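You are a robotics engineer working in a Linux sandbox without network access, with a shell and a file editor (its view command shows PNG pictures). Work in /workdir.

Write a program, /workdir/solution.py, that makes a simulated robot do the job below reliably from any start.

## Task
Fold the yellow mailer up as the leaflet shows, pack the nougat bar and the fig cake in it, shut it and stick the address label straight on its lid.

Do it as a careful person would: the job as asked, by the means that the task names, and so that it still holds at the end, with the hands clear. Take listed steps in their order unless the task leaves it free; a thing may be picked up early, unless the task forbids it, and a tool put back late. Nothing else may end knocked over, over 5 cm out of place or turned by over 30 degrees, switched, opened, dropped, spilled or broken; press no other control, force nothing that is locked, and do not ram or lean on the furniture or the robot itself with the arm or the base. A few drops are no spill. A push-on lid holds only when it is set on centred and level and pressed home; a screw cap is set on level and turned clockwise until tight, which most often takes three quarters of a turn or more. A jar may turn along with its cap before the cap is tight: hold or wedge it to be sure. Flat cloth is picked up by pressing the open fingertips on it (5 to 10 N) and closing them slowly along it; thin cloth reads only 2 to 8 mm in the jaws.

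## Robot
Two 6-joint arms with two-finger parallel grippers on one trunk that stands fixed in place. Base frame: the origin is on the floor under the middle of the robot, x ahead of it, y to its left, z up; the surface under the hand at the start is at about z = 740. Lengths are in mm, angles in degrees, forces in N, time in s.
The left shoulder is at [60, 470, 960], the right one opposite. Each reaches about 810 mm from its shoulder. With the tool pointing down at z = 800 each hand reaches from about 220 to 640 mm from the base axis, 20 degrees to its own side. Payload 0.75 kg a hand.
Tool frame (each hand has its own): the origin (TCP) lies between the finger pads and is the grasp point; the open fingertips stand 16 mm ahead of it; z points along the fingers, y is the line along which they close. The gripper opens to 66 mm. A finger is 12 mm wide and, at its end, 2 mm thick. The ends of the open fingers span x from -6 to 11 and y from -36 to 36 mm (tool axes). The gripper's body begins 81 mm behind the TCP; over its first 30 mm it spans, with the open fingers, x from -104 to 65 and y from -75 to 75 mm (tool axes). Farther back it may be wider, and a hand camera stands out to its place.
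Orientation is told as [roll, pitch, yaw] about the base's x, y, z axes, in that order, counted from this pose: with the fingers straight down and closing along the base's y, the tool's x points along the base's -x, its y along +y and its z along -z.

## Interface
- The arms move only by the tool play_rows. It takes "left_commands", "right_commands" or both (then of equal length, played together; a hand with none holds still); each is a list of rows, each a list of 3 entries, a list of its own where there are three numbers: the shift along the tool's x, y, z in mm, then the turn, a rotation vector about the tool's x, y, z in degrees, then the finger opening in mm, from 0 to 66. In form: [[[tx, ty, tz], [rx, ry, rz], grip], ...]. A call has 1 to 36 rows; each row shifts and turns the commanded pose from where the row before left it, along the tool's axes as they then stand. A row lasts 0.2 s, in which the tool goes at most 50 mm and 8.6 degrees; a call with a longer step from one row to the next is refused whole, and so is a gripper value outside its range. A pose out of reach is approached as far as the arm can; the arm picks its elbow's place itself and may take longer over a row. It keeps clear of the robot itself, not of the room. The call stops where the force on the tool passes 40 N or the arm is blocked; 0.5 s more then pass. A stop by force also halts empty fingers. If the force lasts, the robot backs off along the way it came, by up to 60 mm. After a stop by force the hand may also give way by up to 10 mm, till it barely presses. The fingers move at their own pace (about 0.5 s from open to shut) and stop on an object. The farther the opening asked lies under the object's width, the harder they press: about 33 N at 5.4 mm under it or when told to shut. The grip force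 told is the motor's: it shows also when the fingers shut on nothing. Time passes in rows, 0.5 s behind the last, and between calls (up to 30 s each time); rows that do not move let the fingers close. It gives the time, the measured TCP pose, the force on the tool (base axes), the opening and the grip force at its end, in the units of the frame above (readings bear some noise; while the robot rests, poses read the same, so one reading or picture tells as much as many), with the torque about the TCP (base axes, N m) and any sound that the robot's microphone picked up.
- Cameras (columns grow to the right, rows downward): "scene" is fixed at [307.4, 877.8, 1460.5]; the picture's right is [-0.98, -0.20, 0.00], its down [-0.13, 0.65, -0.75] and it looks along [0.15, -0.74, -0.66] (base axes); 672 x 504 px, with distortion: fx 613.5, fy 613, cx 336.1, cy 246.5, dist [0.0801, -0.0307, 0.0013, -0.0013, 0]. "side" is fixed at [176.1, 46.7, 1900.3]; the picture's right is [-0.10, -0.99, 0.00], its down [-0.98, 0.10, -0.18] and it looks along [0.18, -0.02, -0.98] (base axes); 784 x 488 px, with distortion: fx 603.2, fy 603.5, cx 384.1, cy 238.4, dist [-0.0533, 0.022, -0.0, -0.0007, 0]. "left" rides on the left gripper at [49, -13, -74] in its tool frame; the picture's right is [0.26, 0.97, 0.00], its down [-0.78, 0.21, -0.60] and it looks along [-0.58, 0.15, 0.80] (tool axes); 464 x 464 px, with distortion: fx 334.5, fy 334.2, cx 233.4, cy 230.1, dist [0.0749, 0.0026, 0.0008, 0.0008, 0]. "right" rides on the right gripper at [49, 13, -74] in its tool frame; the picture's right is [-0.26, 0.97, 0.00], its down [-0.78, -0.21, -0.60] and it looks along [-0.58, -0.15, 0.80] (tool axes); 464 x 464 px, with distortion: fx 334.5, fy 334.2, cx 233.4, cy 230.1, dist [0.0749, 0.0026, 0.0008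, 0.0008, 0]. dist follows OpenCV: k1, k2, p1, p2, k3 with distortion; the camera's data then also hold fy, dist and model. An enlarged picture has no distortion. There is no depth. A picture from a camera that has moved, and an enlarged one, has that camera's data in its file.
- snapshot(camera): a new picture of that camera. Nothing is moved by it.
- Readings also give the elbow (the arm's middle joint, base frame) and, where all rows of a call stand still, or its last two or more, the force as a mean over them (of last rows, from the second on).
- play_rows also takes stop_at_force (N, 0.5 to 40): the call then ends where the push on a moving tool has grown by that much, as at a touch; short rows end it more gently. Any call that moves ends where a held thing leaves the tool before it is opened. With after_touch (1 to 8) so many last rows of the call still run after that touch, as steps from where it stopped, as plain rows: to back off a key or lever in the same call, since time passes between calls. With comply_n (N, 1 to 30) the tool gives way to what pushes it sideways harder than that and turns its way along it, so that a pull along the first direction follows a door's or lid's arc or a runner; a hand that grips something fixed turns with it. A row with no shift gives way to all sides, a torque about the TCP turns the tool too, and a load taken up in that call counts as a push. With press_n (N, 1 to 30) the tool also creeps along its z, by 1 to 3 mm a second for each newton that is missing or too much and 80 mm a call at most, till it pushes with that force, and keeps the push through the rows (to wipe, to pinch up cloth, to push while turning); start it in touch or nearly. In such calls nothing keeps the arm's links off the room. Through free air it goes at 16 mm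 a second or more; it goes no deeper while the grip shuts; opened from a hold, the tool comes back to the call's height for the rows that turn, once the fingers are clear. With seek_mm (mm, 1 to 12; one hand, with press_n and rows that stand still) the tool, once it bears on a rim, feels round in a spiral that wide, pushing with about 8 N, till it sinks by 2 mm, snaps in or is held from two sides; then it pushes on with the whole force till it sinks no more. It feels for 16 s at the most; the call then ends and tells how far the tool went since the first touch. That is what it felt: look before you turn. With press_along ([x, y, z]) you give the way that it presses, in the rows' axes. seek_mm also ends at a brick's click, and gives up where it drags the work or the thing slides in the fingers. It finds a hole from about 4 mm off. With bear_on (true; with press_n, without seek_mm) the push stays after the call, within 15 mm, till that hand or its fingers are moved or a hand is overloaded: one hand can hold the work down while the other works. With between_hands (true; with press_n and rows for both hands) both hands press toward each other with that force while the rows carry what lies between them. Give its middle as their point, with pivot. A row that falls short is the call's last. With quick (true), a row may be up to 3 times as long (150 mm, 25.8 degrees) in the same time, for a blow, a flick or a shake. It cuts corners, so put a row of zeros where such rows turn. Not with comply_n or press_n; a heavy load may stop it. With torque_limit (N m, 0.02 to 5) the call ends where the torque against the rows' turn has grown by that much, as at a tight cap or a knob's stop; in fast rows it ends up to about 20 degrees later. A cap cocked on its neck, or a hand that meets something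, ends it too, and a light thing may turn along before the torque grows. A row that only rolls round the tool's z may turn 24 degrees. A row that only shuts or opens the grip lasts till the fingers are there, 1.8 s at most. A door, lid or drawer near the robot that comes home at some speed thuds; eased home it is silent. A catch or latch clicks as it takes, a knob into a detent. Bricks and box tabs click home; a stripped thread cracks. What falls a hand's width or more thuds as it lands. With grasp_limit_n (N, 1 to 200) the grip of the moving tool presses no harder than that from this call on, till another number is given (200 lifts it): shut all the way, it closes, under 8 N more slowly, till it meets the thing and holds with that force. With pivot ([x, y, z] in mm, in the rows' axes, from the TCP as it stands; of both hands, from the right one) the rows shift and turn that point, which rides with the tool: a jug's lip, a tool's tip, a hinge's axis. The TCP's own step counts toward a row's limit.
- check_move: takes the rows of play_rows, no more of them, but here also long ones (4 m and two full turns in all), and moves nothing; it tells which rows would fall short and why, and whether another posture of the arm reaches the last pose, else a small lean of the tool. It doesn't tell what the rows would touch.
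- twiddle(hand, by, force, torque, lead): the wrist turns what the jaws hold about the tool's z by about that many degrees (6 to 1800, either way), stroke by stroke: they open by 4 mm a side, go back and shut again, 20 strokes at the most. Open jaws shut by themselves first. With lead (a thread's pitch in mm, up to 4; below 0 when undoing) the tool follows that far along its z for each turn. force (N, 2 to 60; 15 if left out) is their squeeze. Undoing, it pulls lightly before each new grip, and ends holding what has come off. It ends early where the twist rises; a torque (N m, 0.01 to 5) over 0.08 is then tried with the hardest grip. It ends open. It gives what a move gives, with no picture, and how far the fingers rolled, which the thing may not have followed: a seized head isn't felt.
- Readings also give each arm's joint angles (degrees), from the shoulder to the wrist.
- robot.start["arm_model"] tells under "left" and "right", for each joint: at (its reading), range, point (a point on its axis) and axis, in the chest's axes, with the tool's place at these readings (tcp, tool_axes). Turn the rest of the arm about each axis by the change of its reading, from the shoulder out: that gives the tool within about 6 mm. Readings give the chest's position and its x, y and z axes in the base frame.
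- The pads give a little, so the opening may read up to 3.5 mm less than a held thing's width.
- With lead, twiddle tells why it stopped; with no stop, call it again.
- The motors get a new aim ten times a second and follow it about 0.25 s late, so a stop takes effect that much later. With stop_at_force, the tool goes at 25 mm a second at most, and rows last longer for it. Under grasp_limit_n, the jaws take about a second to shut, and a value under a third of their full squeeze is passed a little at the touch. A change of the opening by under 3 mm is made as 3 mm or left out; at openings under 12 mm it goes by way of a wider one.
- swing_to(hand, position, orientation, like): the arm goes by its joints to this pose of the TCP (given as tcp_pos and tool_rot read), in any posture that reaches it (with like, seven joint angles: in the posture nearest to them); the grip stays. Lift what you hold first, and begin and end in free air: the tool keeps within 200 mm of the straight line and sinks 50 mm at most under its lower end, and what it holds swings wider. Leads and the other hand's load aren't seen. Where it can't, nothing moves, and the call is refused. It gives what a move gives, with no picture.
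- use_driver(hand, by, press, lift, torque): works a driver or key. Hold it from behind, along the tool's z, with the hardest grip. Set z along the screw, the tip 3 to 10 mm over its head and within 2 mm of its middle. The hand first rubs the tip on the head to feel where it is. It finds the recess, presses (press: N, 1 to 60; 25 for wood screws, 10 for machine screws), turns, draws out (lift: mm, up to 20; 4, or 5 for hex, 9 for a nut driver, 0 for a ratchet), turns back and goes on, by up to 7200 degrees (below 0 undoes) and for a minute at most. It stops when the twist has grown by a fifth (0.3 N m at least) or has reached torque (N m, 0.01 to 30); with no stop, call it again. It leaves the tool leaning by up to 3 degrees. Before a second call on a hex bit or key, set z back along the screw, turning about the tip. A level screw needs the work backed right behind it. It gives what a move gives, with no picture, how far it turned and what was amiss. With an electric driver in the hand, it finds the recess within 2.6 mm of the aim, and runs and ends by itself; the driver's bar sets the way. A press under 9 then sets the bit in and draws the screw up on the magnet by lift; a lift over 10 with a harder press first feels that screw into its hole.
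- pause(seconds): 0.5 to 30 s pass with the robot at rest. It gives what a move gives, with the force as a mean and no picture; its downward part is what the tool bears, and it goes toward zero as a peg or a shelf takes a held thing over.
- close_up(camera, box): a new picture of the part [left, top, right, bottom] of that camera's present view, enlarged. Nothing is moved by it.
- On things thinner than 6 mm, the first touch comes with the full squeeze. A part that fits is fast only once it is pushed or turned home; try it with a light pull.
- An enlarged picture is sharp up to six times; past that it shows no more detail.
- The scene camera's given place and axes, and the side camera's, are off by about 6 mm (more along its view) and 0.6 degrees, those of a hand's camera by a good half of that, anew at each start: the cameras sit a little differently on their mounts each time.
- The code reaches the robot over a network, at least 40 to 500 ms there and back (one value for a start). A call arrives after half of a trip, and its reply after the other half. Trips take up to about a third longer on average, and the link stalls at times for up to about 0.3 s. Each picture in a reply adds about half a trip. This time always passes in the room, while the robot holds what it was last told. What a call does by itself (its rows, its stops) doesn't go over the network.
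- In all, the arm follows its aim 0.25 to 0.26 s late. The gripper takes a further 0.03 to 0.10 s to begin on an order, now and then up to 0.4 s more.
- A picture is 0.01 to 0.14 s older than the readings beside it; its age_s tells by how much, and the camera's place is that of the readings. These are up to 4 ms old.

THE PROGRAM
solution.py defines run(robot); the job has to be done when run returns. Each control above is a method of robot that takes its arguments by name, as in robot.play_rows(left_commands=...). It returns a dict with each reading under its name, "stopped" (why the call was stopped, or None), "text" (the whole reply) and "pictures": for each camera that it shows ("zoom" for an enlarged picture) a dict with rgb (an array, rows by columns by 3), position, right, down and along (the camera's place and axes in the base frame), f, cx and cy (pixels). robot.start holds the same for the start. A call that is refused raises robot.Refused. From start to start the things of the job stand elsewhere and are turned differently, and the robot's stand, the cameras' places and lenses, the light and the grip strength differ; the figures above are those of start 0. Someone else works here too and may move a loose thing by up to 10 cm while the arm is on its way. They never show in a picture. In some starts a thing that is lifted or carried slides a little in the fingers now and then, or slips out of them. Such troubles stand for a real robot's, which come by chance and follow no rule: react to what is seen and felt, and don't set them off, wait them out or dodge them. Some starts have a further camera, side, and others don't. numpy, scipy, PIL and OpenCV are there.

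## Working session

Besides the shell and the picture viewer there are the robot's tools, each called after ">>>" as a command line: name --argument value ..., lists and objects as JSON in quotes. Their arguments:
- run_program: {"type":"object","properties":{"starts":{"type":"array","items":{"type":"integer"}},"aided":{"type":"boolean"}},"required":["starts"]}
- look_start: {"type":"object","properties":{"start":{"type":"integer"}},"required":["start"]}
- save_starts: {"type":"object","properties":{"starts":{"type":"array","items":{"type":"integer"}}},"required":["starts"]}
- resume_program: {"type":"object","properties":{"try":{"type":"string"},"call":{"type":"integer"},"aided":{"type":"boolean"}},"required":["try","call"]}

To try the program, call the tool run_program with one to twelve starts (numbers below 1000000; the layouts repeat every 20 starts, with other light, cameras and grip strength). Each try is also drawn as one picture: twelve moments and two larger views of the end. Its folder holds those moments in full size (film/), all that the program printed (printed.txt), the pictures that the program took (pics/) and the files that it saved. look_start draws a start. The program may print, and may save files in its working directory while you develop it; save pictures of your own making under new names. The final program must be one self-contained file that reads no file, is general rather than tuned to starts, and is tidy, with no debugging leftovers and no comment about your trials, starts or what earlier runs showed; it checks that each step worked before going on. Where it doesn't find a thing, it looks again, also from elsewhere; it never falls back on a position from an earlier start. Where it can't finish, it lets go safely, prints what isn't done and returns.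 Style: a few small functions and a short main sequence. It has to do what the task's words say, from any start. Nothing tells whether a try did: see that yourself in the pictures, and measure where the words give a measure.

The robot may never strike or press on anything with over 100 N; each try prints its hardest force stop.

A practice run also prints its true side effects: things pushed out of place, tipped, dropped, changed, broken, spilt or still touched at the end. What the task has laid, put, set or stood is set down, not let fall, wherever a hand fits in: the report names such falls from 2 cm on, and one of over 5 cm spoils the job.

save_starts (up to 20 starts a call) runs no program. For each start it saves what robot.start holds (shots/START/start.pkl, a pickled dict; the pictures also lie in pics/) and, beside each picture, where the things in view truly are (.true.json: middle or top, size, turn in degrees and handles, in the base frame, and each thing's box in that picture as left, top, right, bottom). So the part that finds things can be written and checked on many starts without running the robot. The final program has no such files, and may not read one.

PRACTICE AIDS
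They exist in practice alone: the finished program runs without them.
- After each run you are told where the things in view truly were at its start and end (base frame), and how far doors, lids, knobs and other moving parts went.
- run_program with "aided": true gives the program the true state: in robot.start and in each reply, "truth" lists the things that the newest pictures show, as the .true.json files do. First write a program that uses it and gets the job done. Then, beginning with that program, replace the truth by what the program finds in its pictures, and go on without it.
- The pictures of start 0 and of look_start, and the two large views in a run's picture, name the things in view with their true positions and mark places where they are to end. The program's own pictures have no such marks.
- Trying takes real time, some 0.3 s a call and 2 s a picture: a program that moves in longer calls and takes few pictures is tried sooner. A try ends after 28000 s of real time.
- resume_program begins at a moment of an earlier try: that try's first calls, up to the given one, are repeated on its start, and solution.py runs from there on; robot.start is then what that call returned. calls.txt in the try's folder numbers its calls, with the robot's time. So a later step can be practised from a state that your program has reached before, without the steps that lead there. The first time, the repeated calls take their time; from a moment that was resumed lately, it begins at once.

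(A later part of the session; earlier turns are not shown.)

>>> run_program --starts '[200,202,205,206,208,210,211,216,217,219,230,231]' --aided true

```text
start 200: the program ran to its end; ended at 922 s after 622 calls; force stops 0; side effects: none; picture: runs/088_start200/film.png
truly, at the start (base frame, mm): yellow mailer middle [324.0, -52.0, 741.0], turned -77.0 degrees; nougat bar middle [541.0, 318.0, 748.0], turned -71.0 degrees; yellow mailer inside top [328.0, -51.0, 743.0], turned -77.0 degrees; fig cake middle [403.0, 312.0, 749.0], turned 29.0 degrees; address label middle [391.0, -365.0, 816.0], turned -125.0 degrees; yellow mailer right outer wall middle [353.0, -176.0, 741.0], turned to -0.0 degrees (shut 90.0, open 0.0); yellow mailer front wall middle [238.0, -72.0, 741.0], turned to 0.0 degrees (shut 90.0, open 0.0); yellow mailer back wall middle [410.0, -31.0, 741.0], turned to -0.0 degrees (shut 90.0, open 0.0); yellow mailer right wall top middle [361.0, -208.0, 741.0], turned to 0.0 degrees (shut 90.0, open 0.0); yellow mailer right front ear middle [267.0, -190.0, 741.0], turned to -0.0 degrees (shut 90.0, open 0.0); yellow mailer right back ear middle [437.0, -149.0, 741.0], turned to 0.0 degrees (shut 90.0, open 0.0); yellow mailer right inner wall middle [368.0, -240.0, 741.0], turned to 0.0 degrees (shut 90.0, open 0.0); yellow mailer left outer wall middle [294.0, 73.0, 741.0], turned to -0.0 degrees (shut 90.0, open 0.0); yellow mailer lid middle [494.0, -11.0, 741.0], turned to -0.0 degrees (shut 90.0, open 0.0); yellow mailer right lid wing middle [521.0, -117.0, 741.0], turned to 0.0 degrees (shut 90.0, open 0.0); yellow mailer left front ear middle [211.0, 46.0, 741.0], turned to -0.0 degrees (shut 90.0, open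 0.0)
truly, at the end (base frame, mm): yellow mailer middle [400.0, 93.0, 741.0], turned -91.0 degrees; nougat bar middle [379.0, 95.0, 751.0], turned 88.0 degrees; yellow mailer inside top [404.0, 92.0, 743.0], turned -91.0 degrees; fig cake middle [431.0, 94.0, 752.0], turned 89.0 degrees; address label middle [400.0, 92.0, 800.0], turned -90.0 degrees; yellow mailer left wall top middle [402.0, 188.0, 800.0], turned to 92.8 degrees (shut 90.0, open 0.0); yellow mailer left back ear middle [435.0, 187.0, 769.0], turned to 89.5 degrees (shut 90.0, open 0.0); yellow mailer left outer wall middle [402.0, 191.0, 771.0], turned to 89.5 degrees (shut 90.0, open 0.0); yellow mailer left lid wing middle [402.0, 179.0, 776.0], turned to 90.8 degrees (shut 90.0, open 0.0); yellow mailer left inner wall middle [402.0, 184.0, 771.0], turned to 86.5 degrees (shut 90.0, open 0.0); yellow mailer left front ear middle [369.0, 188.0, 770.0], turned to 89.5 degrees (shut 90.0, open 0.0); label feeder middle [438.0, -398.0, 777.0], turned -125.0 degrees; yellow mailer lid middle [401.0, 93.0, 798.0], turned to 91.5 degrees (shut 90.0, open 0.0); yellow mailer back wall middle [459.0, 91.0, 771.0], turned to 90.8 degrees (shut 90.0, open 0.0); yellow mailer tuck flap middle [344.0, 94.0, 770.0], turned to 88.0 degrees (shut 90.0, open 0.0); yellow mailer front wall middle [341.0, 94.0, 771.0], turned to 89.3 degrees (shut 90.0, open 0.0)
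truly, parts that move: yellow mailer right outer wall turns from 90 (shut) to 0 (open) degrees: -0 at the start, -0 to 90.4 on the way, 89.6 at the end; yellow mailer front wall turns from 90 (shut) to 0 (open) degrees: 0 at the start, 0 to 141 on the way, 89.3 at the end; yellow mailer back wall turns from 90 (shut) to 0 (open) degrees: -0 at the start, -0 to 106.9 on the way, 90.8 at the end; yellow mailer right wall top turns from 90 (shut) to 0 (open) degrees: 0 at the start, 0 to 99.8 on the way, 93.8 at the end; yellow mailer right front ear turns from 90 (shut) to 0 (open) degrees: -0 at the start, -7 to 159.8 on the way, 89.5 at the end; yellow mailer right back ear turns from 90 (shut) to 0 (open) degrees: 0 at the start, 0 to 158.9 on the way, 89.5 at the end; yellow mailer right inner wall turns from 90 (shut) to 0 (open) degrees: 0 at the start, 0 to 110.3 on the way, 85.5 at the end; yellow mailer left outer wall turns from 90 (shut) to 0 (open) degrees: -0 at the start, -0 to 90.5 on the way, 89.5 at the end
nougat: the nougat bar is not in the fingers

start 202: the program ran to its end; ended at 990 s after 601 calls; force stops 1, the hardest at 45 N; side effects: none; picture: runs/088_start202/film.png
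truly, at the start (base frame, mm): yellow mailer middle [498.0, 13.0, 741.0], turned 91.0 degrees; nougat bar middle [408.0, 324.0, 748.0], turned 156.0 degrees; yellow mailer inside top [494.0, 13.0, 743.0], turned 91.0 degrees; fig cake middle [525.0, 443.0, 749.0], turned 117.0 degrees; address label middle [421.0, -281.0, 816.0], turned -109.0 degrees; yellow mailer left lid wing middle [324.0, -99.0, 741.0], turned to 0.0 degrees (shut 90.0, open 0.0); yellow mailer lid middle [322.0, 9.0, 741.0], turned to -0.0 degrees (shut 90.0, open 0.0); yellow mailer tuck flap middle [239.0, 7.0, 741.0], turned to -0.0 degrees (shut 90.0, open 0.0); yellow mailer left back ear middle [414.0, -110.0, 741.0], turned to 0.0 degrees (shut 90.0, open 0.0); yellow mailer back wall middle [409.0, 11.0, 741.0], turned to -0.0 degrees (shut 90.0, open 0.0); yellow mailer right lid wing middle [319.0, 118.0, 741.0], turned to 0.0 degrees (shut 90.0, open 0.0); yellow mailer left outer wall middle [501.0, -115.0, 741.0], turned to -0.0 degrees (shut 90.0, open 0.0); yellow mailer left wall top middle [502.0, -147.0, 741.0], turned to 0.0 degrees (shut 90.0, open 0.0); yellow mailer right back ear middle [408.0, 132.0, 741.0], turned to 0.0 degrees (shut 90.0, open 0.0); yellow mailer left inner wall middle [503.0, -180.0, 741.0], turned to 0.0 degrees (shut 90.0, open 0.0); label feeder middle [476.0, -300.0, 777.0], turned -109.0 degrees
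truly, at the end (base frame, mm): yellow mailer middle [398.0, 91.0, 741.0], turned -90.0 degrees; nougat bar middle [377.0, 91.0, 751.0], turned -90.0 degrees; fig cake middle [430.0, 91.0, 752.0], turned -90.0 degrees; address label middle [397.0, 93.0, 800.0], turned -90.0 degrees; yellow mailer left wall top middle [398.0, 186.0, 800.0], turned to 93.0 degrees (shut 90.0, open 0.0); yellow mailer left back ear middle [430.0, 186.0, 769.0], turned to 89.5 degrees (shut 90.0, open 0.0); yellow mailer left outer wall middle [398.0, 190.0, 771.0], turned to 89.5 degrees (shut 90.0, open 0.0); yellow mailer left lid wing middle [398.0, 176.0, 777.0], turned to 94.8 degrees (shut 90.0, open 0.0); yellow mailer left inner wall middle [398.0, 183.0, 771.0], turned to 86.3 degrees (shut 90.0, open 0.0); yellow mailer left front ear middle [365.0, 186.0, 770.0], turned to 89.5 degrees (shut 90.0, open 0.0); yellow mailer lid middle [399.0, 91.0, 798.0], turned to 91.4 degrees (shut 90.0, open 0.0); yellow mailer back wall middle [457.0, 91.0, 771.0], turned to 90.9 degrees (shut 90.0, open 0.0); label feeder middle [477.0, -302.0, 777.0], turned -109.0 degrees; yellow mailer tuck flap middle [342.0, 91.0, 770.0], turned to 88.1 degrees (shut 90.0, open 0.0); yellow mailer front wall middle [339.0, 91.0, 771.0], turned to 89.4 degrees (shut 90.0, open 0.0); yellow mailer right wall top middle [398.0, -4.0, 800.0], turned to 94.1 degrees (shut 90.0, open 0.0)
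truly, parts that move: yellow mailer left lid wing turns from 90 (shut) to 0 (open) degrees: 0 at the start, 0 to 172 on the way, 94.8 at the end; yellow mailer lid turns from 90 (shut) to 0 (open) degrees: -0 at the start, -6.2 to 91.5 on the way, 91.4 at the end; yellow mailer tuck flap turns from 90 (shut) to 0 (open) degrees: -0 at the start, -0.4 to 114.2 on the way, 88.1 at the end; yellow mailer left back ear turns from 90 (shut) to 0 (open) degrees: 0 at the start, 0 to 146.7 on the way, 89.5 at the end; yellow mailer back wall turns from 90 (shut) to 0 (open) degrees: -0 at the start, -0 to 105.3 on the way, 90.9 at the end; yellow mailer right lid wing turns from 90 (shut) to 0 (open) degrees: 0 at the start, -3.9 to 172 on the way, 92.6 at the end; yellow mailer left outer wall turns from 90 (shut) to 0 (open) degrees: -0 at the start, -0 to 90.5 on the way, 89.5 at the end; yellow mailer left wall top turns from 90 (shut) to 0 (open) degrees: 0 at the start, -0.2 to 99.4 on the way, 93 at the end
place: stopped in row 35 (left hand): the force on the tool passed its limit at 45 N (the readings are from after the stop); the commanded pose is now the measured one

start 205: the program ran to its end; ended at 849 s after 499 calls; force stops 0; side effects: none; picture: runs/088_start205/film.png
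truly, at the start (base frame, mm): yellow mailer middle [340.0, -4.0, 741.0], turned -116.0 degrees; nougat bar middle [457.0, 350.0, 748.0], turned -177.0 degrees; yellow mailer inside top [344.0, -5.0, 743.0], turned -116.0 degrees; fig cake middle [298.0, 340.0, 749.0], turned 9.0 degrees; address label middle [510.0, -318.0, 816.0], turned -110.0 degrees; yellow mailer right outer wall middle [283.0, -118.0, 741.0], turned to -0.0 degrees (shut 90.0, open 0.0); yellow mailer right back ear middle [364.0, -151.0, 741.0], turned to 0.0 degrees (shut 90.0, open 0.0); yellow mailer back wall middle [420.0, -43.0, 741.0], turned to -0.0 degrees (shut 90.0, open 0.0); yellow mailer right wall top middle [269.0, -148.0, 741.0], turned to 0.0 degrees (shut 90.0, open 0.0); yellow mailer right inner wall middle [254.0, -177.0, 741.0], turned to 0.0 degrees (shut 90.0, open 0.0); yellow mailer right front ear middle [208.0, -73.0, 741.0], turned to -0.0 degrees (shut 90.0, open 0.0); yellow mailer front wall middle [261.0, 36.0, 741.0], turned to 0.0 degrees (shut 90.0, open 0.0); yellow mailer right lid wing middle [450.0, -180.0, 741.0], turned to 0.0 degrees (shut 90.0, open 0.0); yellow mailer lid middle [497.0, -82.0, 741.0], turned to -0.0 degrees (shut 90.0, open 0.0); yellow mailer left back ear middle [472.0, 66.0, 741.0], turned to 0.0 degrees (shut 90.0, open 0.0); yellow mailer left outer wall middle [397.0, 111.0, 741.0], turned to -0.0 degrees (shut 90.0, open 0.0)
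truly, at the end (base frame, mm): yellow mailer middle [403.0, 93.0, 741.0], turned -91.0 degrees; nougat bar middle [381.0, 92.0, 751.0], turned -90.0 degrees; yellow mailer inside top [407.0, 93.0, 743.0], turned -91.0 degrees; fig cake middle [435.0, 96.0, 752.0], turned 89.0 degrees; address label middle [400.0, 91.0, 800.0], turned -91.0 degrees; label feeder middle [564.0, -337.0, 777.0], turned -110.0 degrees; yellow mailer left wall top middle [404.0, 188.0, 800.0], turned to 92.8 degrees (shut 90.0, open 0.0); yellow mailer left front ear middle [371.0, 188.0, 770.0], turned to 89.5 degrees (shut 90.0, open 0.0); yellow mailer left outer wall middle [404.0, 191.0, 771.0], turned to 89.5 degrees (shut 90.0, open 0.0); yellow mailer left inner wall middle [404.0, 184.0, 771.0], turned to 86.5 degrees (shut 90.0, open 0.0); yellow mailer left lid wing middle [405.0, 179.0, 776.0], turned to 92.5 degrees (shut 90.0, open 0.0); yellow mailer left back ear middle [437.0, 187.0, 769.0], turned to 89.5 degrees (shut 90.0, open 0.0); yellow mailer front wall middle [344.0, 94.0, 771.0], turned to 89.3 degrees (shut 90.0, open 0.0); yellow mailer tuck flap middle [347.0, 94.0, 770.0], turned to 88.0 degrees (shut 90.0, open 0.0); yellow mailer lid middle [404.0, 93.0, 798.0], turned to 91.5 degrees (shut 90.0, open 0.0)
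truly, parts that move: yellow mailer right outer wall turns from 90 (shut) to 0 (open) degrees: -0 at the start, -0 to 90.4 on the way, 89.5 at the end; yellow mailer right back ear turns from 90 (shut) to 0 (open) degrees: 0 at the start, 0 to 159.4 on the way, 89.5 at the end; yellow mailer back wall turns from 90 (shut) to 0 (open) degrees: -0 at the start, -0 to 105.9 on the way, 90.8 at the end; yellow mailer right wall top turns from 90 (shut) to 0 (open) degrees: 0 at the start, 0 to 99.8 on the way, 92.7 at the end; yellow mailer right inner wall turns from 90 (shut) to 0 (open) degrees: 0 at the start, 0 to 109 on the way, 86.6 at the end; yellow mailer right front ear turns from 90 (shut) to 0 (open) degrees: -0 at the start, -6.7 to 158.6 on the way, 89.5 at the end; yellow mailer front wall turns from 90 (shut) to 0 (open) degrees: 0 at the start, 0 to 140.8 on the way, 89.3 at the end; yellow mailer right lid wing turns from 90 (shut) to 0 (open) degrees: 0 at the start, 0 to 172 on the way, 92.4 at the end

start 206: the program ran to its end; ended at 958 s after 552 calls; force stops 0; side effects: none; picture: runs/088_start206/film.png
truly, at the start (base frame, mm): yellow mailer middle [293.0, 1.0, 741.0], turned -102.0 degrees; nougat bar middle [381.0, 505.0, 748.0], turned 155.0 degrees; yellow mailer inside top [297.0, 0.0, 743.0], turned -102.0 degrees; fig cake middle [289.0, 340.0, 749.0], turned 135.0 degrees; address label middle [347.0, -287.0, 816.0], turned -77.0 degrees; yellow mailer back wall middle [380.0, -18.0, 741.0], turned to -0.0 degrees (shut 90.0, open 0.0); yellow mailer left inner wall middle [334.0, 190.0, 741.0], turned to 0.0 degrees (shut 90.0, open 0.0); yellow mailer right back ear middle [353.0, -136.0, 741.0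], turned to 0.0 degrees (shut 90.0, open 0.0); yellow mailer lid middle [465.0, -36.0, 741.0], turned to -0.0 degrees (shut 90.0, open 0.0); yellow mailer left wall top middle [327.0, 158.0, 741.0], turned to 0.0 degrees (shut 90.0, open 0.0); yellow mailer right outer wall middle [266.0, -124.0, 741.0], turned to -0.0 degrees (shut 90.0, open 0.0); yellow mailer left back ear middle [404.0, 101.0, 741.0], turned to 0.0 degrees (shut 90.0, open 0.0); yellow mailer right lid wing middle [443.0, -143.0, 741.0], turned to 0.0 degrees (shut 90.0, open 0.0); yellow mailer front wall middle [207.0, 19.0, 741.0], turned to 0.0 degrees (shut 90.0, open 0.0); yellow mailer left outer wall middle [320.0, 126.0, 741.0], turned to -0.0 degrees (shut 90.0, open 0.0); yellow mailer right wall top middle [259.0, -156.0, 741.0], turned to 0.0 degrees (shut 90.0, open 0.0)
truly, at the end (base frame, mm): yellow mailer middle [393.0, 89.0, 741.0], turned -91.0 degrees; nougat bar middle [373.0, 90.0, 751.0], turned -91.0 degrees; yellow mailer inside top [397.0, 89.0, 743.0], turned -91.0 degrees; fig cake middle [424.0, 89.0, 752.0], turned -91.0 degrees; address label middle [393.0, 89.0, 800.0], turned -90.0 degrees; yellow mailer left wall top middle [395.0, 185.0, 800.0], turned to 92.9 degrees (shut 90.0, open 0.0); yellow mailer left back ear middle [427.0, 184.0, 769.0], turned to 89.5 degrees (shut 90.0, open 0.0); yellow mailer left outer wall middle [395.0, 188.0, 771.0], turned to 89.5 degrees (shut 90.0, open 0.0); yellow mailer left lid wing middle [395.0, 172.0, 777.0], turned to 101.3 degrees (shut 90.0, open 0.0); yellow mailer left inner wall middle [395.0, 181.0, 771.0], turned to 86.4 degrees (shut 90.0, open 0.0); yellow mailer left front ear middle [362.0, 185.0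, 770.0], turned to 89.5 degrees (shut 90.0, open 0.0); yellow mailer lid middle [394.0, 89.0, 798.0], turned to 91.2 degrees (shut 90.0, open 0.0); label feeder middle [402.0, -274.0, 777.0], turned -77.0 degrees; yellow mailer back wall middle [452.0, 88.0, 771.0], turned to 91.1 degrees (shut 90.0, open 0.0); leaflet middle [723.0, 335.0, 873.0], turned -85.0 degrees; yellow mailer tuck flap middle [337.0, 90.0, 770.0], turned to 88.3 degrees (shut 90.0, open 0.0)
truly, parts that move: yellow mailer back wall turns from 90 (shut) to 0 (open) degrees: -0 at the start, -0 to 106.6 on the way, 91.1 at the end; yellow mailer left inner wall turns from 90 (shut) to 0 (open) degrees: 0 at the start, 0 to 110.5 on the way, 86.4 at the end; yellow mailer right back ear turns from 90 (shut) to 0 (open) degrees: 0 at the start, 0 to 158.1 on the way, 89.5 at the end; yellow mailer lid turns from 90 (shut) to 0 (open) degrees: -0 at the start, -4.1 to 91.5 on the way, 91.2 at the end; yellow mailer left wall top turns from 90 (shut) to 0 (open) degrees: 0 at the start, -0.2 to 96 on the way, 92.9 at the end; yellow mailer right outer wall turns from 90 (shut) to 0 (open) degrees: -0 at the start, -0 to 90.4 on the way, 89.6 at the end; yellow mailer left back ear turns from 90 (shut) to 0 (open) degrees: 0 at the start, 0 to 145.7 on the way, 89.5 at the end; yellow mailer right lid wing turns from 90 (shut) to 0 (open) degrees: 0 at the start, 0 to 172 on the way, 92.6 at the end

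start 208: the program ran to its end; ended at 895 s after 533 calls; force stops 0; side effects: none; picture: runs/088_start208/film.png
truly, at the start (base frame, mm): yellow mailer middle [354.0, -46.0, 741.0], turned -77.0 degrees; nougat bar middle [476.0, 322.0, 748.0], turned 155.0 degrees; yellow mailer inside top [358.0, -45.0, 743.0], turned -77.0 degrees; fig cake middle [397.0, 473.0, 749.0], turned 17.0 degrees; address label middle [485.0, -268.0, 816.0], turned -84.0 degrees; yellow mailer left inner wall middle [310.0, 142.0, 741.0], turned to 0.0 degrees (shut 90.0, open 0.0); yellow mailer front wall middle [268.0, -66.0, 741.0], turned to 0.0 degrees (shut 90.0, open 0.0); yellow mailer left wall top middle [318.0, 110.0, 741.0], turned to 0.0 degrees (shut 90.0, open 0.0); yellow mailer left back ear middle [412.0, 91.0, 741.0], turned to 0.0 degrees (shut 90.0, open 0.0); yellow mailer left front ear middle [242.0, 52.0, 741.0], turned to -0.0 degrees (shut 90.0, open 0.0); yellow mailer left outer wall middle [325.0, 78.0, 741.0], turned to -0.0 degrees (shut 90.0, open 0.0); yellow mailer right front ear middle [297.0, -184.0, 741.0], turned to -0.0 degrees (shut 90.0, open 0.0); yellow mailer left lid wing middle [502.0, 100.0, 741.0], turned to 0.0 degrees (shut 90.0, open 0.0); yellow mailer back wall middle [441.0, -26.0, 741.0], turned to -0.0 degrees (shut 90.0, open 0.0); yellow mailer right outer wall middle [383.0, -171.0, 741.0], turned to -0.0 degrees (shut 90.0, open 0.0); yellow mailer right wall top middle [391.0, -203.0, 741.0], turned to 0.0 degrees (shut 90.0, open 0.0)
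truly, at the end (base frame, mm): yellow mailer middle [401.0, 86.0, 741.0], turned -92.0 degrees; nougat bar middle [379.0, 87.0, 751.0], turned -93.0 degrees; yellow mailer inside top [405.0, 86.0, 743.0], turned -92.0 degrees; fig cake middle [432.0, 85.0, 752.0], turned 88.0 degrees; address label middle [401.0, 82.0, 800.0], turned -92.0 degrees; yellow mailer left wall top middle [405.0, 181.0, 800.0], turned to 93.0 degrees (shut 90.0, open 0.0); yellow mailer left outer wall middle [405.0, 185.0, 771.0], turned to 89.5 degrees (shut 90.0, open 0.0); yellow mailer left back ear middle [438.0, 180.0, 769.0], turned to 89.5 degrees (shut 90.0, open 0.0); yellow mailer left lid wing middle [405.0, 173.0, 776.0], turned to 91.8 degrees (shut 90.0, open 0.0); yellow mailer left inner wall middle [405.0, 178.0, 771.0], turned to 86.3 degrees (shut 90.0, open 0.0); yellow mailer left front ear middle [372.0, 183.0, 770.0], turned to 89.5 degrees (shut 90.0, open 0.0); yellow mailer lid middle [402.0, 86.0, 798.0], turned to 91.5 degrees (shut 90.0, open 0.0); yellow mailer back wall middle [460.0, 84.0, 771.0], turned to 90.8 degrees (shut 90.0, open 0.0); yellow mailer tuck flap middle [345.0, 89.0, 770.0], turned to 88.0 degrees (shut 90.0, open 0.0); yellow mailer front wall middle [342.0, 89.0, 771.0], turned to 89.3 degrees (shut 90.0, open 0.0); leaflet middle [749.0, 394.0, 873.0], turned -88.0 degrees
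truly, parts that move: yellow mailer left inner wall turns from 90 (shut) to 0 (open) degrees: 0 at the start, 0 to 110.4 on the way, 86.3 at the end; yellow mailer front wall turns from 90 (shut) to 0 (open) degrees: 0 at the start, 0 to 141.2 on the way, 89.3 at the end; yellow mailer left wall top turns from 90 (shut) to 0 (open) degrees: 0 at the start, 0 to 99.5 on the way, 93 at the end; yellow mailer left back ear turns from 90 (shut) to 0 (open) degrees: 0 at the start, 0 to 141.8 on the way, 89.5 at the end; yellow mailer left front ear turns from 90 (shut) to 0 (open) degrees: -0 at the start, -7.3 to 137.8 on the way, 89.5 at the end; yellow mailer left outer wall turns from 90 (shut) to 0 (open) degrees: -0 at the start, -0 to 90.5 on the way, 89.5 at the end; yellow mailer right front ear turns from 90 (shut) to 0 (open) degrees: -0 at the start, -7.3 to 151.6 on the way, 89.5 at the end; yellow mailer left lid wing turns from 90 (shut) to 0 (open) degrees: 0 at the start, 0 to 172 on the way, 91.8 at the end

start 210: the program ran to its end; ended at 1019 s after 585 calls; force stops 0; side effects: none; picture: runs/088_start210/film.png
truly, at the start (base frame, mm): yellow mailer middle [360.0, 169.0, 741.0], turned 174.0 degrees; nougat bar middle [460.0, 310.0, 748.0], turned -13.0 degrees; yellow mailer inside top [359.0, 165.0, 743.0], turned 174.0 degrees; fig cake middle [487.0, 407.0, 749.0], turned -175.0 degrees; address label middle [468.0, -319.0, 816.0], turned -58.0 degrees; yellow mailer lid middle [341.0, -5.0, 741.0], turned to -0.0 degrees (shut 90.0, open 0.0); yellow mailer right lid wing middle [233.0, 5.0, 741.0], turned to 0.0 degrees (shut 90.0, open 0.0); yellow mailer tuck flap middle [332.0, -88.0, 741.0], turned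 to -0.0 degrees (shut 90.0, open 0.0); yellow mailer back wall middle [350.0, 81.0, 741.0], turned to -0.0 degrees (shut 90.0, open 0.0); yellow mailer right back ear middle [230.0, 95.0, 741.0], turned to 0.0 degrees (shut 90.0, open 0.0); yellow mailer front wall middle [369.0, 257.0, 741.0], turned to 0.0 degrees (shut 90.0, open 0.0); yellow mailer left lid wing middle [449.0, -18.0, 741.0], turned to 0.0 degrees (shut 90.0, open 0.0); yellow mailer left front ear middle [489.0, 243.0, 741.0], turned to -0.0 degrees (shut 90.0, open 0.0); yellow mailer right front ear middle [248.0, 269.0, 741.0], turned to -0.0 degrees (shut 90.0, open 0.0); yellow mailer left back ear middle [471.0, 70.0, 741.0], turned to 0.0 degrees (shut 90.0, open 0.0); yellow mailer right outer wall middle [232.0, 183.0, 741.0], turned to -0.0 degrees (shut 90.0, open 0.0)
truly, at the end (base frame, mm): yellow mailer middle [401.0, 88.0, 741.0], turned -91.0 degrees; nougat bar middle [379.0, 89.0, 751.0], turned 89.0 degrees; yellow mailer inside top [405.0, 88.0, 743.0], turned -91.0 degrees; fig cake middle [430.0, 95.0, 752.0], turned -91.0 degrees; address label middle [400.0, 88.0, 800.0], turned -88.0 degrees; label feeder middle [517.0, -288.0, 777.0], turned -58.0 degrees; yellow mailer left wall top middle [402.0, 183.0, 800.0], turned to 92.8 degrees (shut 90.0, open 0.0); yellow mailer left front ear middle [369.0, 184.0, 770.0], turned to 89.5 degrees (shut 90.0, open 0.0); yellow mailer left outer wall middle [402.0, 187.0, 771.0], turned to 89.5 degrees (shut 90.0, open 0.0); yellow mailer left inner wall middle [402.0, 180.0, 771.0], turned to 86.5 degrees (shut 90.0, open 0.0); yellow mailer left lid wing middle [403.0, 174.0, 776.0], turned to 93.3 degrees (shut 90.0, open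 0.0); yellow mailer left back ear middle [435.0, 183.0, 769.0], turned to 89.5 degrees (shut 90.0, open 0.0); yellow mailer front wall middle [342.0, 89.0, 771.0], turned to 89.4 degrees (shut 90.0, open 0.0); yellow mailer tuck flap middle [345.0, 89.0, 770.0], turned to 88.1 degrees (shut 90.0, open 0.0); yellow mailer lid middle [402.0, 88.0, 798.0], turned to 91.4 degrees (shut 90.0, open 0.0)
truly, parts that move: yellow mailer lid turns from 90 (shut) to 0 (open) degrees: -0 at the start, -3.7 to 91.5 on the way, 91.4 at the end; yellow mailer right lid wing turns from 90 (shut) to 0 (open) degrees: 0 at the start, -2.4 to 172 on the way, 94.2 at the end; yellow mailer tuck flap turns from 90 (shut) to 0 (open) degrees: -0 at the start, -0.4 to 108.8 on the way, 88.1 at the end; yellow mailer back wall turns from 90 (shut) to 0 (open) degrees: -0 at the start, -0 to 106.4 on the way, 90.9 at the end; yellow mailer right back ear turns from 90 (shut) to 0 (open) degrees: 0 at the start, 0 to 159.1 on the way, 89.5 at the end; yellow mailer front wall turns from 90 (shut) to 0 (open) degrees: 0 at the start, 0 to 140.8 on the way, 89.4 at the end; yellow mailer left lid wing turns from 90 (shut) to 0 (open) degrees: 0 at the start, 0 to 172 on the way, 93.3 at the end; yellow mailer left front ear turns from 90 (shut) to 0 (open) degrees: -0 at the start, -6.6 to 139 on the way, 89.5 at the end

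start 211: the program ran to its end; ended at 989 s after 559 calls; force stops 0; side effects: none; picture: runs/088_start211/film.png
truly, at the start (base frame, mm): yellow mailer middle [333.0, -6.0, 741.0], turned -96.0 degrees; nougat bar middle [501.0, 412.0, 748.0], turned 69.0 degrees; yellow mailer inside top [337.0, -7.0, 743.0], turned -96.0 degrees; fig cake middle [291.0, 330.0, 749.0], turned 147.0 degrees; address label middle [477.0, -396.0, 816.0], turned -68.0 degrees; yellow mailer right outer wall middle [319.0, -134.0, 741.0], turned to -0.0 degrees (shut 90.0, open 0.0); yellow mailer right wall top middle [316.0, -166.0, 741.0], turned to 0.0 degrees (shut 90.0, open 0.0); yellow mailer left inner wall middle [353.0, 186.0, 741.0], turned to 0.0 degrees (shut 90.0, open 0.0); yellow mailer right back ear middle [407.0, -136.0, 741.0], turned to 0.0 degrees (shut 90.0, open 0.0); yellow mailer left wall top middle [349.0, 154.0, 741.0], turned to 0.0 degrees (shut 90.0, open 0.0); yellow mailer right inner wall middle [313.0, -198.0, 741.0], turned to 0.0 degrees (shut 90.0, open 0.0); yellow mailer right front ear middle [233.0, -118.0, 741.0], turned to -0.0 degrees (shut 90.0, open 0.0); yellow mailer left outer wall middle [346.0, 121.0, 741.0], turned to -0.0 degrees (shut 90.0, open 0.0); yellow mailer back wall middle [421.0, -16.0, 741.0], turned to -0.0 degrees (shut 90.0, open 0.0); yellow mailer left back ear middle [432.0, 105.0, 741.0], turned to 0.0 degrees (shut 90.0, open 0.0); yellow mailer left front ear middle [258.0, 123.0, 741.0], turned to -0.0 degrees (shut 90.0, open 0.0)
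truly, at the end (base frame, mm): yellow mailer middle [402.0, 94.0, 741.0], turned -92.0 degrees; nougat bar middle [381.0, 95.0, 751.0], turned 87.0 degrees; yellow mailer inside top [406.0, 94.0, 743.0], turned -92.0 degrees; fig cake middle [434.0, 94.0, 752.0], turned 87.0 degrees; address label middle [402.0, 93.0, 800.0], turned -91.0 degrees; yellow mailer left wall top middle [406.0, 189.0, 800.0], turned to 92.9 degrees (shut 90.0, open 0.0); yellow mailer left front ear middle [373.0, 190.0, 770.0], turned to 89.5 degrees (shut 90.0, open 0.0); yellow mailer left outer wall middle [407.0, 192.0, 771.0], turned to 89.5 degrees (shut 90.0, open 0.0); label feeder middle [529.0, -375.0, 777.0], turned -69.0 degrees; yellow mailer left inner wall middle [406.0, 185.0, 771.0], turned to 86.4 degrees (shut 90.0, open 0.0); yellow mailer left lid wing middle [406.0, 180.0, 776.0], turned to 93.0 degrees (shut 90.0, open 0.0); yellow mailer left back ear middle [439.0, 188.0, 769.0], turned to 89.5 degrees (shut 90.0, open 0.0); yellow mailer front wall middle [343.0, 97.0, 771.0], turned to 89.4 degrees (shut 90.0, open 0.0); yellow mailer tuck flap middle [346.0, 96.0, 770.0], turned to 88.2 degrees (shut 90.0, open 0.0); yellow mailer lid middle [403.0, 94.0, 798.0], turned to 91.3 degrees (shut 90.0, open 0.0)
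truly, parts that move: yellow mailer right outer wall turns from 90 (shut) to 0 (open) degrees: -0 at the start, -0 to 90.4 on the way, 89.5 at the end; yellow mailer right wall top turns from 90 (shut) to 0 (open) degrees: 0 at the start, 0 to 98.7 on the way, 92.7 at the end; yellow mailer left inner wall turns from 90 (shut) to 0 (open) degrees: 0 at the start, 0 to 110.8 on the way, 86.4 at the end; yellow mailer right back ear turns from 90 (shut) to 0 (open) degrees: 0 at the start, 0 to 156.7 on the way, 89.5 at the end; yellow mailer left wall top turns from 90 (shut) to 0 (open) degrees: 0 at the start, -0.1 to 98.7 on the way, 92.9 at the end; yellow mailer right inner wall turns from 90 (shut) to 0 (open) degrees: 0 at the start, 0 to 110.8 on the way, 86.6 at the end; yellow mailer right front ear turns from 90 (shut) to 0 (open) degrees: -0 at the start, -7.2 to 159.8 on the way, 89.5 at the end; yellow mailer left outer wall turns from 90 (shut) to 0 (open) degrees: -0 at the start, -0 to 90.5 on the way, 89.5 at the end

start 216: the program ran to its end; ended at 1104 s after 670 calls; force stops 0; side effects: none; picture: runs/088_start216/film.png
truly, at the start (base frame, mm): yellow mailer middle [345.0, 136.0, 741.0], turned -122.0 degrees; nougat bar middle [529.0, 378.0, 748.0], turned 163.0 degrees; yellow mailer inside top [348.0, 134.0, 743.0], turned -122.0 degrees; fig cake middle [306.0, 571.0, 749.0], turned 108.0 degrees; address label middle [303.0, -289.0, 816.0], turned -100.0 degrees; yellow mailer right wall top middle [259.0, 0.0, 741.0], turned to 0.0 degrees (shut 90.0, open 0.0); yellow mailer right outer wall middle [277.0, 28.0, 741.0], turned to -0.0 degrees (shut 90.0, open 0.0); yellow mailer right inner wall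 middle [242.0, -27.0, 741.0], turned to 0.0 degrees (shut 90.0, open 0.0); yellow mailer right back ear middle [354.0, -13.0, 741.0], turned to 0.0 degrees (shut 90.0, open 0.0); yellow mailer right front ear middle [207.0, 80.0, 741.0], turned to -0.0 degrees (shut 90.0, open 0.0); yellow mailer right lid wing middle [437.0, -50.0, 741.0], turned to 0.0 degrees (shut 90.0, open 0.0); yellow mailer back wall middle [420.0, 89.0, 741.0], turned to -0.0 degrees (shut 90.0, open 0.0); yellow mailer left front ear middle [335.0, 285.0, 741.0], turned to -0.0 degrees (shut 90.0, open 0.0); yellow mailer front wall middle [270.0, 183.0, 741.0], turned to 0.0 degrees (shut 90.0, open 0.0); yellow mailer left wall top middle [430.0, 273.0, 741.0], turned to 0.0 degrees (shut 90.0, open 0.0); yellow mailer left outer wall middle [413.0, 245.0, 741.0], turned to -0.0 degrees (shut 90.0, open 0.0)
truly, at the end (base frame, mm): yellow mailer middle [415.0, 88.0, 741.0], turned -98.0 degrees; nougat bar middle [393.0, 92.0, 751.0], turned -98.0 degrees; yellow mailer inside top [419.0, 87.0, 743.0], turned -98.0 degrees; fig cake middle [445.0, 85.0, 752.0], turned 82.0 degrees; address label middle [415.0, 84.0, 800.0], turned -96.0 degrees; label feeder middle [360.0, -300.0, 777.0], turned -100.0 degrees; yellow mailer left wall top middle [429.0, 182.0, 800.0], turned to 92.6 degrees (shut 90.0, open 0.0); yellow mailer left front ear middle [396.0, 187.0, 770.0], turned to 89.5 degrees (shut 90.0, open 0.0); yellow mailer left outer wall middle [429.0, 185.0, 771.0], turned to 89.5 degrees (shut 90.0, open 0.0); yellow mailer left lid wing middle [428.0, 173.0, 776.0], turned to 92.5 degrees (shut 90.0, open 0.0); yellow mailer left inner wall middle [428.0, 178.0, 771.0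], turned to 86.7 degrees (shut 90.0, open 0.0); yellow mailer front wall middle [356.0, 96.0, 771.0], turned to 89.3 degrees (shut 90.0, open 0.0); yellow mailer tuck flap middle [359.0, 96.0, 770.0], turned to 88.4 degrees (shut 90.0, open 0.0); yellow mailer left back ear middle [461.0, 177.0, 769.0], turned to 89.5 degrees (shut 90.0, open 0.0); yellow mailer lid middle [415.0, 88.0, 798.0], turned to 91.2 degrees (shut 90.0, open 0.0); yellow mailer back wall middle [473.0, 79.0, 771.0], turned to 91.1 degrees (shut 90.0, open 0.0)
truly, parts that move: yellow mailer right wall top turns from 90 (shut) to 0 (open) degrees: 0 at the start, 0 to 100 on the way, 93.8 at the end; yellow mailer right outer wall turns from 90 (shut) to 0 (open) degrees: -0 at the start, -0 to 90.4 on the way, 89.6 at the end; yellow mailer right inner wall turns from 90 (shut) to 0 (open) degrees: 0 at the start, 0 to 108.8 on the way, 85.5 at the end; yellow mailer right back ear turns from 90 (shut) to 0 (open) degrees: 0 at the start, 0 to 163.2 on the way, 89.5 at the end; yellow mailer right front ear turns from 90 (shut) to 0 (open) degrees: -0 at the start, -7 to 157.8 on the way, 89.5 at the end; yellow mailer right lid wing turns from 90 (shut) to 0 (open) degrees: 0 at the start, -4.7 to 172 on the way, 94 at the end; yellow mailer back wall turns from 90 (shut) to 0 (open) degrees: -0 at the start, -0 to 104.9 on the way, 91.1 at the end; yellow mailer left front ear turns from 90 (shut) to 0 (open) degrees: -0 at the start, -7 to 141.3 on the way, 89.5 at the end
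shut: the tuck flap went down outside the front wall
shut: the tuck flap went down outside the front wall

start 217: the program ran to its end; ended at 977 s after 609 calls; force stops 0; side effects: none; picture: runs/088_start217/film.png
truly, at the start (base frame, mm): yellow mailer middle [322.0, 10.0, 741.0], turned -80.0 degrees; nougat bar middle [236.0, 471.0, 748.0], turned 7.0 degrees; yellow mailer inside top [326.0, 10.0, 743.0], turned -80.0 degrees; fig cake middle [367.0, 356.0, 749.0], turned -175.0 degrees; address label middle [292.0, -278.0, 816.0], turned -91.0 degrees; yellow mailer front wall middle [236.0, -6.0, 741.0], turned to 0.0 degrees (shut 90.0, open 0.0); yellow mailer right front ear middle [258.0, -125.0, 741.0], turned to -0.0 degrees (shut 90.0, open 0.0); yellow mailer right outer wall middle [346.0, -116.0, 741.0], turned to -0.0 degrees (shut 90.0, open 0.0); yellow mailer back wall middle [410.0, 26.0, 741.0], turned to -0.0 degrees (shut 90.0, open 0.0); yellow mailer right wall top middle [351.0, -149.0, 741.0], turned to 0.0 degrees (shut 90.0, open 0.0); yellow mailer right back ear middle [430.0, -94.0, 741.0], turned to 0.0 degrees (shut 90.0, open 0.0); yellow mailer left front ear middle [215.0, 113.0, 741.0], turned to -0.0 degrees (shut 90.0, open 0.0); yellow mailer left outer wall middle [299.0, 135.0, 741.0], turned to -0.0 degrees (shut 90.0, open 0.0); yellow mailer right inner wall middle [357.0, -180.0, 741.0], turned to 0.0 degrees (shut 90.0, open 0.0); yellow mailer left inner wall middle [287.0, 200.0, 741.0], turned to 0.0 degrees (shut 90.0, open 0.0); yellow mailer left wall top middle [293.0, 168.0, 741.0], turned to 0.0 degrees (shut 90.0, open 0.0)
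truly, at the end (base frame, mm): yellow mailer middle [406.0, 94.0, 741.0], turned -93.0 degrees; nougat bar middle [384.0, 100.0, 751.0], turned 86.0 degrees; yellow mailer inside top [410.0, 93.0, 743.0], turned -93.0 degrees; fig cake middle [436.0, 94.0, 752.0], turned -93.0 degrees; address label middle [401.0, 93.0, 800.0], turned -90.0 degrees; label feeder middle [348.0, -279.0, 777.0], turned -91.0 degrees; yellow mailer left wall top middle [410.0, 189.0, 800.0], turned to 92.6 degrees (shut 90.0, open 0.0); yellow mailer left front ear middle [377.0, 190.0, 770.0], turned to 89.5 degrees (shut 90.0, open 0.0); yellow mailer left outer wall middle [411.0, 192.0, 771.0], turned to 89.5 degrees (shut 90.0, open 0.0); yellow mailer left inner wall middle [410.0, 185.0, 771.0], turned to 86.7 degrees (shut 90.0, open 0.0); yellow mailer left lid wing middle [410.0, 180.0, 776.0], turned to 91.1 degrees (shut 90.0, open 0.0); yellow mailer left back ear middle [443.0, 187.0, 769.0], turned to 89.5 degrees (shut 90.0, open 0.0); yellow mailer front wall middle [346.0, 97.0, 771.0], turned to 89.4 degrees (shut 90.0, open 0.0); yellow mailer tuck flap middle [350.0, 96.0, 770.0], turned to 88.1 degrees (shut 90.0, open 0.0); yellow mailer lid middle [406.0, 94.0, 798.0], turned to 91.5 degrees (shut 90.0, open 0.0)
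truly, parts that move: yellow mailer front wall turns from 90 (shut) to 0 (open) degrees: 0 at the start, 0 to 140.6 on the way, 89.4 at the end; yellow mailer right front ear turns from 90 (shut) to 0 (open) degrees: -0 at the start, -6.6 to 160.1 on the way, 89.5 at the end; yellow mailer right outer wall turns from 90 (shut) to 0 (open) degrees: -0 at the start, -0 to 90.4 on the way, 89.6 at the end; yellow mailer back wall turns from 90 (shut) to 0 (open) degrees: -0 at the start, -0 to 106 on the way, 90.9 at the end; yellow mailer right wall top turns from 90 (shut) to 0 (open) degrees: 0 at the start, 0 to 99.3 on the way, 93.8 at the end; yellow mailer right back ear turns from 90 (shut) to 0 (open) degrees: 0 at the start, 0 to 161.2 on the way, 89.5 at the end; yellow mailer left front ear turns from 90 (shut) to 0 (open) degrees: -0 at the start, -6.6 to 139.3 on the way, 89.5 at the end; yellow mailer left outer wall turns from 90 (shut) to 0 (open) degrees: -0 at the start, -0 to 90.5 on the way, 89.5 at the end
nougat: the nougat bar is not in the fingers

start 219: the program ran to its end; ended at 943 s after 547 calls; force stops 0; side effects: none; picture: runs/088_start219/film.png
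truly, at the start (base frame, mm): yellow mailer middle [256.0, 45.0, 741.0], turned -116.0 degrees; nougat bar middle [355.0, 380.0, 748.0], turned 10.0 degrees; yellow mailer inside top [260.0, 44.0, 743.0], turned -116.0 degrees; fig cake middle [437.0, 526.0, 749.0], turned -45.0 degrees; address label middle [294.0, -313.0, 816.0], turned -82.0 degrees; yellow mailer left inner wall middle [340.0, 220.0, 741.0], turned to 0.0 degrees (shut 90.0, open 0.0); yellow mailer left wall top middle [326.0, 191.0, 741.0], turned to 0.0 degrees (shut 90.0, open 0.0); yellow mailer left outer wall middle [312.0, 161.0, 741.0], turned to -0.0 degrees (shut 90.0, open 0.0); yellow mailer left front ear middle [230.0, 192.0, 741.0], turned to -0.0 degrees (shut 90.0, open 0.0); yellow mailer back wall middle [336.0, 7.0, 741.0], turned to -0.0 degrees (shut 90.0, open 0.0); yellow mailer left back ear middle [387.0, 117.0, 741.0], turned to 0.0 degrees (shut 90.0, open 0.0); yellow mailer right back ear middle [283.0, -101.0, 741.0], turned to 0.0 degrees (shut 90.0, open 0.0); yellow mailer right outer wall middle [201.0, -70.0, 741.0], turned to -0.0 degrees (shut 90.0, open 0.0); yellow mailer lid middle [415.0, -30.0, 741.0], turned to -0.0 degrees (shut 90.0, open 0.0); yellow mailer right wall top middle [187.0, -100.0, 741.0], turned to 0.0 degrees (shut 90.0, open 0.0); yellow mailer right lid wing middle [368.0, -129.0, 741.0], turned to 0.0 degrees (shut 90.0, open 0.0)
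truly, at the end (base frame, mm): yellow mailer middle [394.0, 99.0, 741.0], turned -89.0 degrees; nougat bar middle [371.0, 102.0, 751.0], turned 91.0 degrees; yellow mailer inside top [398.0, 99.0, 743.0], turned -89.0 degrees; fig cake middle [424.0, 104.0, 752.0], turned 91.0 degrees; address label middle [394.0, 97.0, 800.0], turned -89.0 degrees; label feeder middle [351.0, -305.0, 777.0], turned -82.0 degrees; yellow mailer left wall top middle [392.0, 194.0, 800.0], turned to 92.7 degrees (shut 90.0, open 0.0); yellow mailer left front ear middle [359.0, 194.0, 770.0], turned to 89.5 degrees (shut 90.0, open 0.0); yellow mailer left outer wall middle [392.0, 197.0, 771.0], turned to 89.5 degrees (shut 90.0, open 0.0); yellow mailer left lid wing middle [393.0, 185.0, 776.0], turned to 92.1 degrees (shut 90.0, open 0.0); yellow mailer left inner wall middle [392.0, 190.0, 771.0], turned to 86.6 degrees (shut 90.0, open 0.0); yellow mailer left back ear middle [425.0, 194.0, 769.0], turned to 89.5 degrees (shut 90.0, open 0.0); yellow mailer front wall middle [334.0, 98.0, 771.0], turned to 89.3 degrees (shut 90.0, open 0.0); yellow mailer tuck flap middle [337.0, 98.0, 770.0], turned to 88.0 degrees (shut 90.0, open 0.0); yellow mailer lid middle [394.0, 99.0, 798.0], turned to 91.5 degrees (shut 90.0, open 0.0); yellow mailer back wall middle [452.0, 100.0, 771.0], turned to 90.8 degrees (shut 90.0, open 0.0)
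truly, parts that move: yellow mailer left inner wall turns from 90 (shut) to 0 (open) degrees: 0 at the start, 0 to 110.9 on the way, 86.6 at the end; yellow mailer left wall top turns from 90 (shut) to 0 (open) degrees: 0 at the start, -0.1 to 98.9 on the way, 92.7 at the end; yellow mailer left outer wall turns from 90 (shut) to 0 (open) degrees: -0 at the start, -0 to 90.5 on the way, 89.5 at the end; yellow mailer left front ear turns from 90 (shut) to 0 (open) degrees: -0 at the start, -7.4 to 141.4 on the way, 89.5 at the end; yellow mailer back wall turns from 90 (shut) to 0 (open) degrees: -0 at the start, -0 to 107 on the way, 90.8 at the end; yellow mailer left back ear turns from 90 (shut) to 0 (open) degrees: 0 at the start, 0 to 141.2 on the way, 89.5 at the end; yellow mailer right back ear turns from 90 (shut) to 0 (open) degrees: 0 at the start, 0 to 163 on the way, 89.5 at the end; yellow mailer right outer wall turns from 90 (shut) to 0 (open) degrees: -0 at the start, -0 to 90.5 on the way, 89.6 at the end

start 230: the program ran to its end; ended at 898 s after 610 calls; force stops 0; side effects: none; picture: runs/088_start230/film.png
truly, at the start (base frame, mm): yellow mailer middle [360.0, 169.0, 741.0], turned 174.0 degrees; nougat bar middle [460.0, 310.0, 748.0], turned -13.0 degrees; yellow mailer inside top [359.0, 165.0, 743.0], turned 174.0 degrees; fig cake middle [487.0, 407.0, 749.0], turned -175.0 degrees; address label middle [468.0, -319.0, 816.0], turned -58.0 degrees; yellow mailer lid middle [341.0, -5.0, 741.0], turned to -0.0 degrees (shut 90.0, open 0.0); yellow mailer right lid wing middle [233.0, 5.0, 741.0], turned to 0.0 degrees (shut 90.0, open 0.0); yellow mailer tuck flap middle [332.0, -88.0, 741.0], turned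 to -0.0 degrees (shut 90.0, open 0.0); yellow mailer front wall middle [369.0, 257.0, 741.0], turned to 0.0 degrees (shut 90.0, open 0.0); yellow mailer right front ear middle [248.0, 269.0, 741.0], turned to -0.0 degrees (shut 90.0, open 0.0); yellow mailer back wall middle [350.0, 81.0, 741.0], turned to -0.0 degrees (shut 90.0, open 0.0); yellow mailer right back ear middle [230.0, 95.0, 741.0], turned to 0.0 degrees (shut 90.0, open 0.0); yellow mailer left lid wing middle [449.0, -18.0, 741.0], turned to 0.0 degrees (shut 90.0, open 0.0); yellow mailer left front ear middle [489.0, 243.0, 741.0], turned to -0.0 degrees (shut 90.0, open 0.0); yellow mailer right outer wall middle [232.0, 183.0, 741.0], turned to -0.0 degrees (shut 90.0, open 0.0); yellow mailer left back ear middle [471.0, 70.0, 741.0], turned to 0.0 degrees (shut 90.0, open 0.0)
truly, at the end (base frame, mm): yellow mailer middle [402.0, 89.0, 741.0], turned -90.0 degrees; yellow mailer inside top [406.0, 89.0, 743.0], turned -90.0 degrees; fig cake middle [428.0, 92.0, 752.0], turned -90.0 degrees; address label middle [405.0, 88.0, 800.0], turned -89.0 degrees; label feeder middle [517.0, -289.0, 777.0], turned -58.0 degrees; yellow mailer left wall top middle [403.0, 184.0, 800.0], turned to 92.4 degrees (shut 90.0, open 0.0); yellow mailer left front ear middle [369.0, 184.0, 770.0], turned to 89.5 degrees (shut 90.0, open 0.0); yellow mailer left outer wall middle [403.0, 187.0, 771.0], turned to 89.5 degrees (shut 90.0, open 0.0); yellow mailer left inner wall middle [403.0, 180.0, 771.0], turned to 86.9 degrees (shut 90.0, open 0.0); yellow mailer left lid wing middle [403.0, 174.0, 776.0], turned to 93.6 degrees (shut 90.0, open 0.0); yellow mailer left back ear middle [435.0, 184.0, 769.0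], turned to 89.5 degrees (shut 90.0, open 0.0); yellow mailer front wall middle [343.0, 89.0, 771.0], turned to 89.3 degrees (shut 90.0, open 0.0); yellow mailer tuck flap middle [346.0, 89.0, 770.0], turned to 88.4 degrees (shut 90.0, open 0.0); yellow mailer lid middle [403.0, 89.0, 798.0], turned to 91.2 degrees (shut 90.0, open 0.0)
truly, parts that move: yellow mailer lid turns from 90 (shut) to 0 (open) degrees: -0 at the start, -3.1 to 91.5 on the way, 91.2 at the end; yellow mailer right lid wing turns from 90 (shut) to 0 (open) degrees: 0 at the start, -1.4 to 172 on the way, 94.1 at the end; yellow mailer tuck flap turns from 90 (shut) to 0 (open) degrees: -0 at the start, -0.5 to 108.7 on the way, 88.4 at the end; yellow mailer front wall turns from 90 (shut) to 0 (open) degrees: 0 at the start, 0 to 141.1 on the way, 89.3 at the end; yellow mailer right front ear turns from 90 (shut) to 0 (open) degrees: -0 at the start, -7.2 to 159.4 on the way, 89.5 at the end; yellow mailer back wall turns from 90 (shut) to 0 (open) degrees: -0 at the start, -0 to 106 on the way, 91.1 at the end; yellow mailer right back ear turns from 90 (shut) to 0 (open) degrees: 0 at the start, 0 to 161.9 on the way, 89.5 at the end; yellow mailer left lid wing turns from 90 (shut) to 0 (open) degrees: 0 at the start, 0 to 172 on the way, 93.6 at the end

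start 231: the program ran to its end; ended at 1079 s after 563 calls; force stops 0; side effects: none; picture: runs/088_start231/film.png
truly, at the start (base frame, mm): yellow mailer middle [333.0, -6.0, 741.0], turned -96.0 degrees; nougat bar middle [501.0, 412.0, 748.0], turned 69.0 degrees; yellow mailer inside top [337.0, -7.0, 743.0], turned -96.0 degrees; fig cake middle [291.0, 330.0, 749.0], turned 147.0 degrees; address label middle [477.0, -396.0, 816.0], turned -68.0 degrees; yellow mailer right outer wall middle [319.0, -134.0, 741.0], turned to -0.0 degrees (shut 90.0, open 0.0); yellow mailer right wall top middle [316.0, -166.0, 741.0], turned to 0.0 degrees (shut 90.0, open 0.0); yellow mailer right back ear middle [407.0, -136.0, 741.0], turned to 0.0 degrees (shut 90.0, open 0.0); yellow mailer right inner wall middle [313.0, -198.0, 741.0], turned to 0.0 degrees (shut 90.0, open 0.0); yellow mailer right front ear middle [233.0, -118.0, 741.0], turned to -0.0 degrees (shut 90.0, open 0.0); yellow mailer back wall middle [421.0, -15.0, 741.0], turned to -0.0 degrees (shut 90.0, open 0.0); yellow mailer front wall middle [245.0, 3.0, 741.0], turned to 0.0 degrees (shut 90.0, open 0.0); yellow mailer left inner wall middle [353.0, 186.0, 741.0], turned to 0.0 degrees (shut 90.0, open 0.0); yellow mailer right lid wing middle [497.0, -133.0, 741.0], turned to 0.0 degrees (shut 90.0, open 0.0); yellow mailer left wall top middle [349.0, 154.0, 741.0], turned to 0.0 degrees (shut 90.0, open 0.0); yellow mailer lid middle [507.0, -24.0, 741.0], turned to -0.0 degrees (shut 90.0, open 0.0)
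truly, at the end (base frame, mm): yellow mailer middle [393.0, 95.0, 741.0], turned -89.0 degrees; nougat bar middle [372.0, 94.0, 751.0], turned 91.0 degrees; yellow mailer inside top [397.0, 95.0, 743.0], turned -89.0 degrees; fig cake middle [424.0, 94.0, 752.0], turned 90.0 degrees; address label middle [393.0, 94.0, 800.0], turned -88.0 degrees; label feeder middle [531.0, -374.0, 777.0], turned -68.0 degrees; yellow mailer left wall top middle [392.0, 190.0, 800.0], turned to 92.9 degrees (shut 90.0, open 0.0); yellow mailer left front ear middle [359.0, 190.0, 770.0], turned to 89.5 degrees (shut 90.0, open 0.0); yellow mailer left outer wall middle [392.0, 194.0, 771.0], turned to 89.5 degrees (shut 90.0, open 0.0); yellow mailer left inner wall middle [392.0, 187.0, 771.0], turned to 86.4 degrees (shut 90.0, open 0.0); yellow mailer left lid wing middle [392.0, 180.0, 777.0], turned to 95.2 degrees (shut 90.0, open 0.0); yellow mailer right wall top middle [394.0, 0.0, 800.0], turned to 93.7 degrees (shut 90.0, open 0.0); yellow mailer left back ear middle [424.0, 191.0, 769.0], turned to 89.5 degrees (shut 90.0, open 0.0); yellow mailer right outer wall middle [394.0, -3.0, 771.0], turned to 89.6 degrees (shut 90.0, open 0.0); yellow mailer right inner wall middle [394.0, 4.0, 771.0], turned to 85.6 degrees (shut 90.0, open 0.0); yellow mailer right lid wing middle [394.0, 10.0, 776.0], turned to 94.1 degrees (shut 90.0, open 0.0)
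truly, parts that move: yellow mailer right outer wall turns from 90 (shut) to 0 (open) degrees: -0 at the start, -0 to 90.4 on the way, 89.6 at the end; yellow mailer right wall top turns from 90 (shut) to 0 (open) degrees: 0 at the start, 0 to 98.9 on the way, 93.7 at the end; yellow mailer right back ear turns from 90 (shut) to 0 (open) degrees: 0 at the start, 0 to 160.6 on the way, 89.5 at the end; yellow mailer right inner wall turns from 90 (shut) to 0 (open) degrees: 0 at the start, 0 to 107.7 on the way, 85.6 at the end; yellow mailer right front ear turns from 90 (shut) to 0 (open) degrees: -0 at the start, -7.1 to 159.4 on the way, 89.5 at the end; yellow mailer back wall turns from 90 (shut) to 0 (open) degrees: -0 at the start, -0 to 105.8 on the way, 91.1 at the end; yellow mailer front wall turns from 90 (shut) to 0 (open) degrees: 0 at the start, 0 to 141.1 on the way, 89.3 at the end; yellow mailer left inner wall turns from 90 (shut) to 0 (open) degrees: 0 at the start, -0.1 to 110.7 on the way, 86.4 at the end
```

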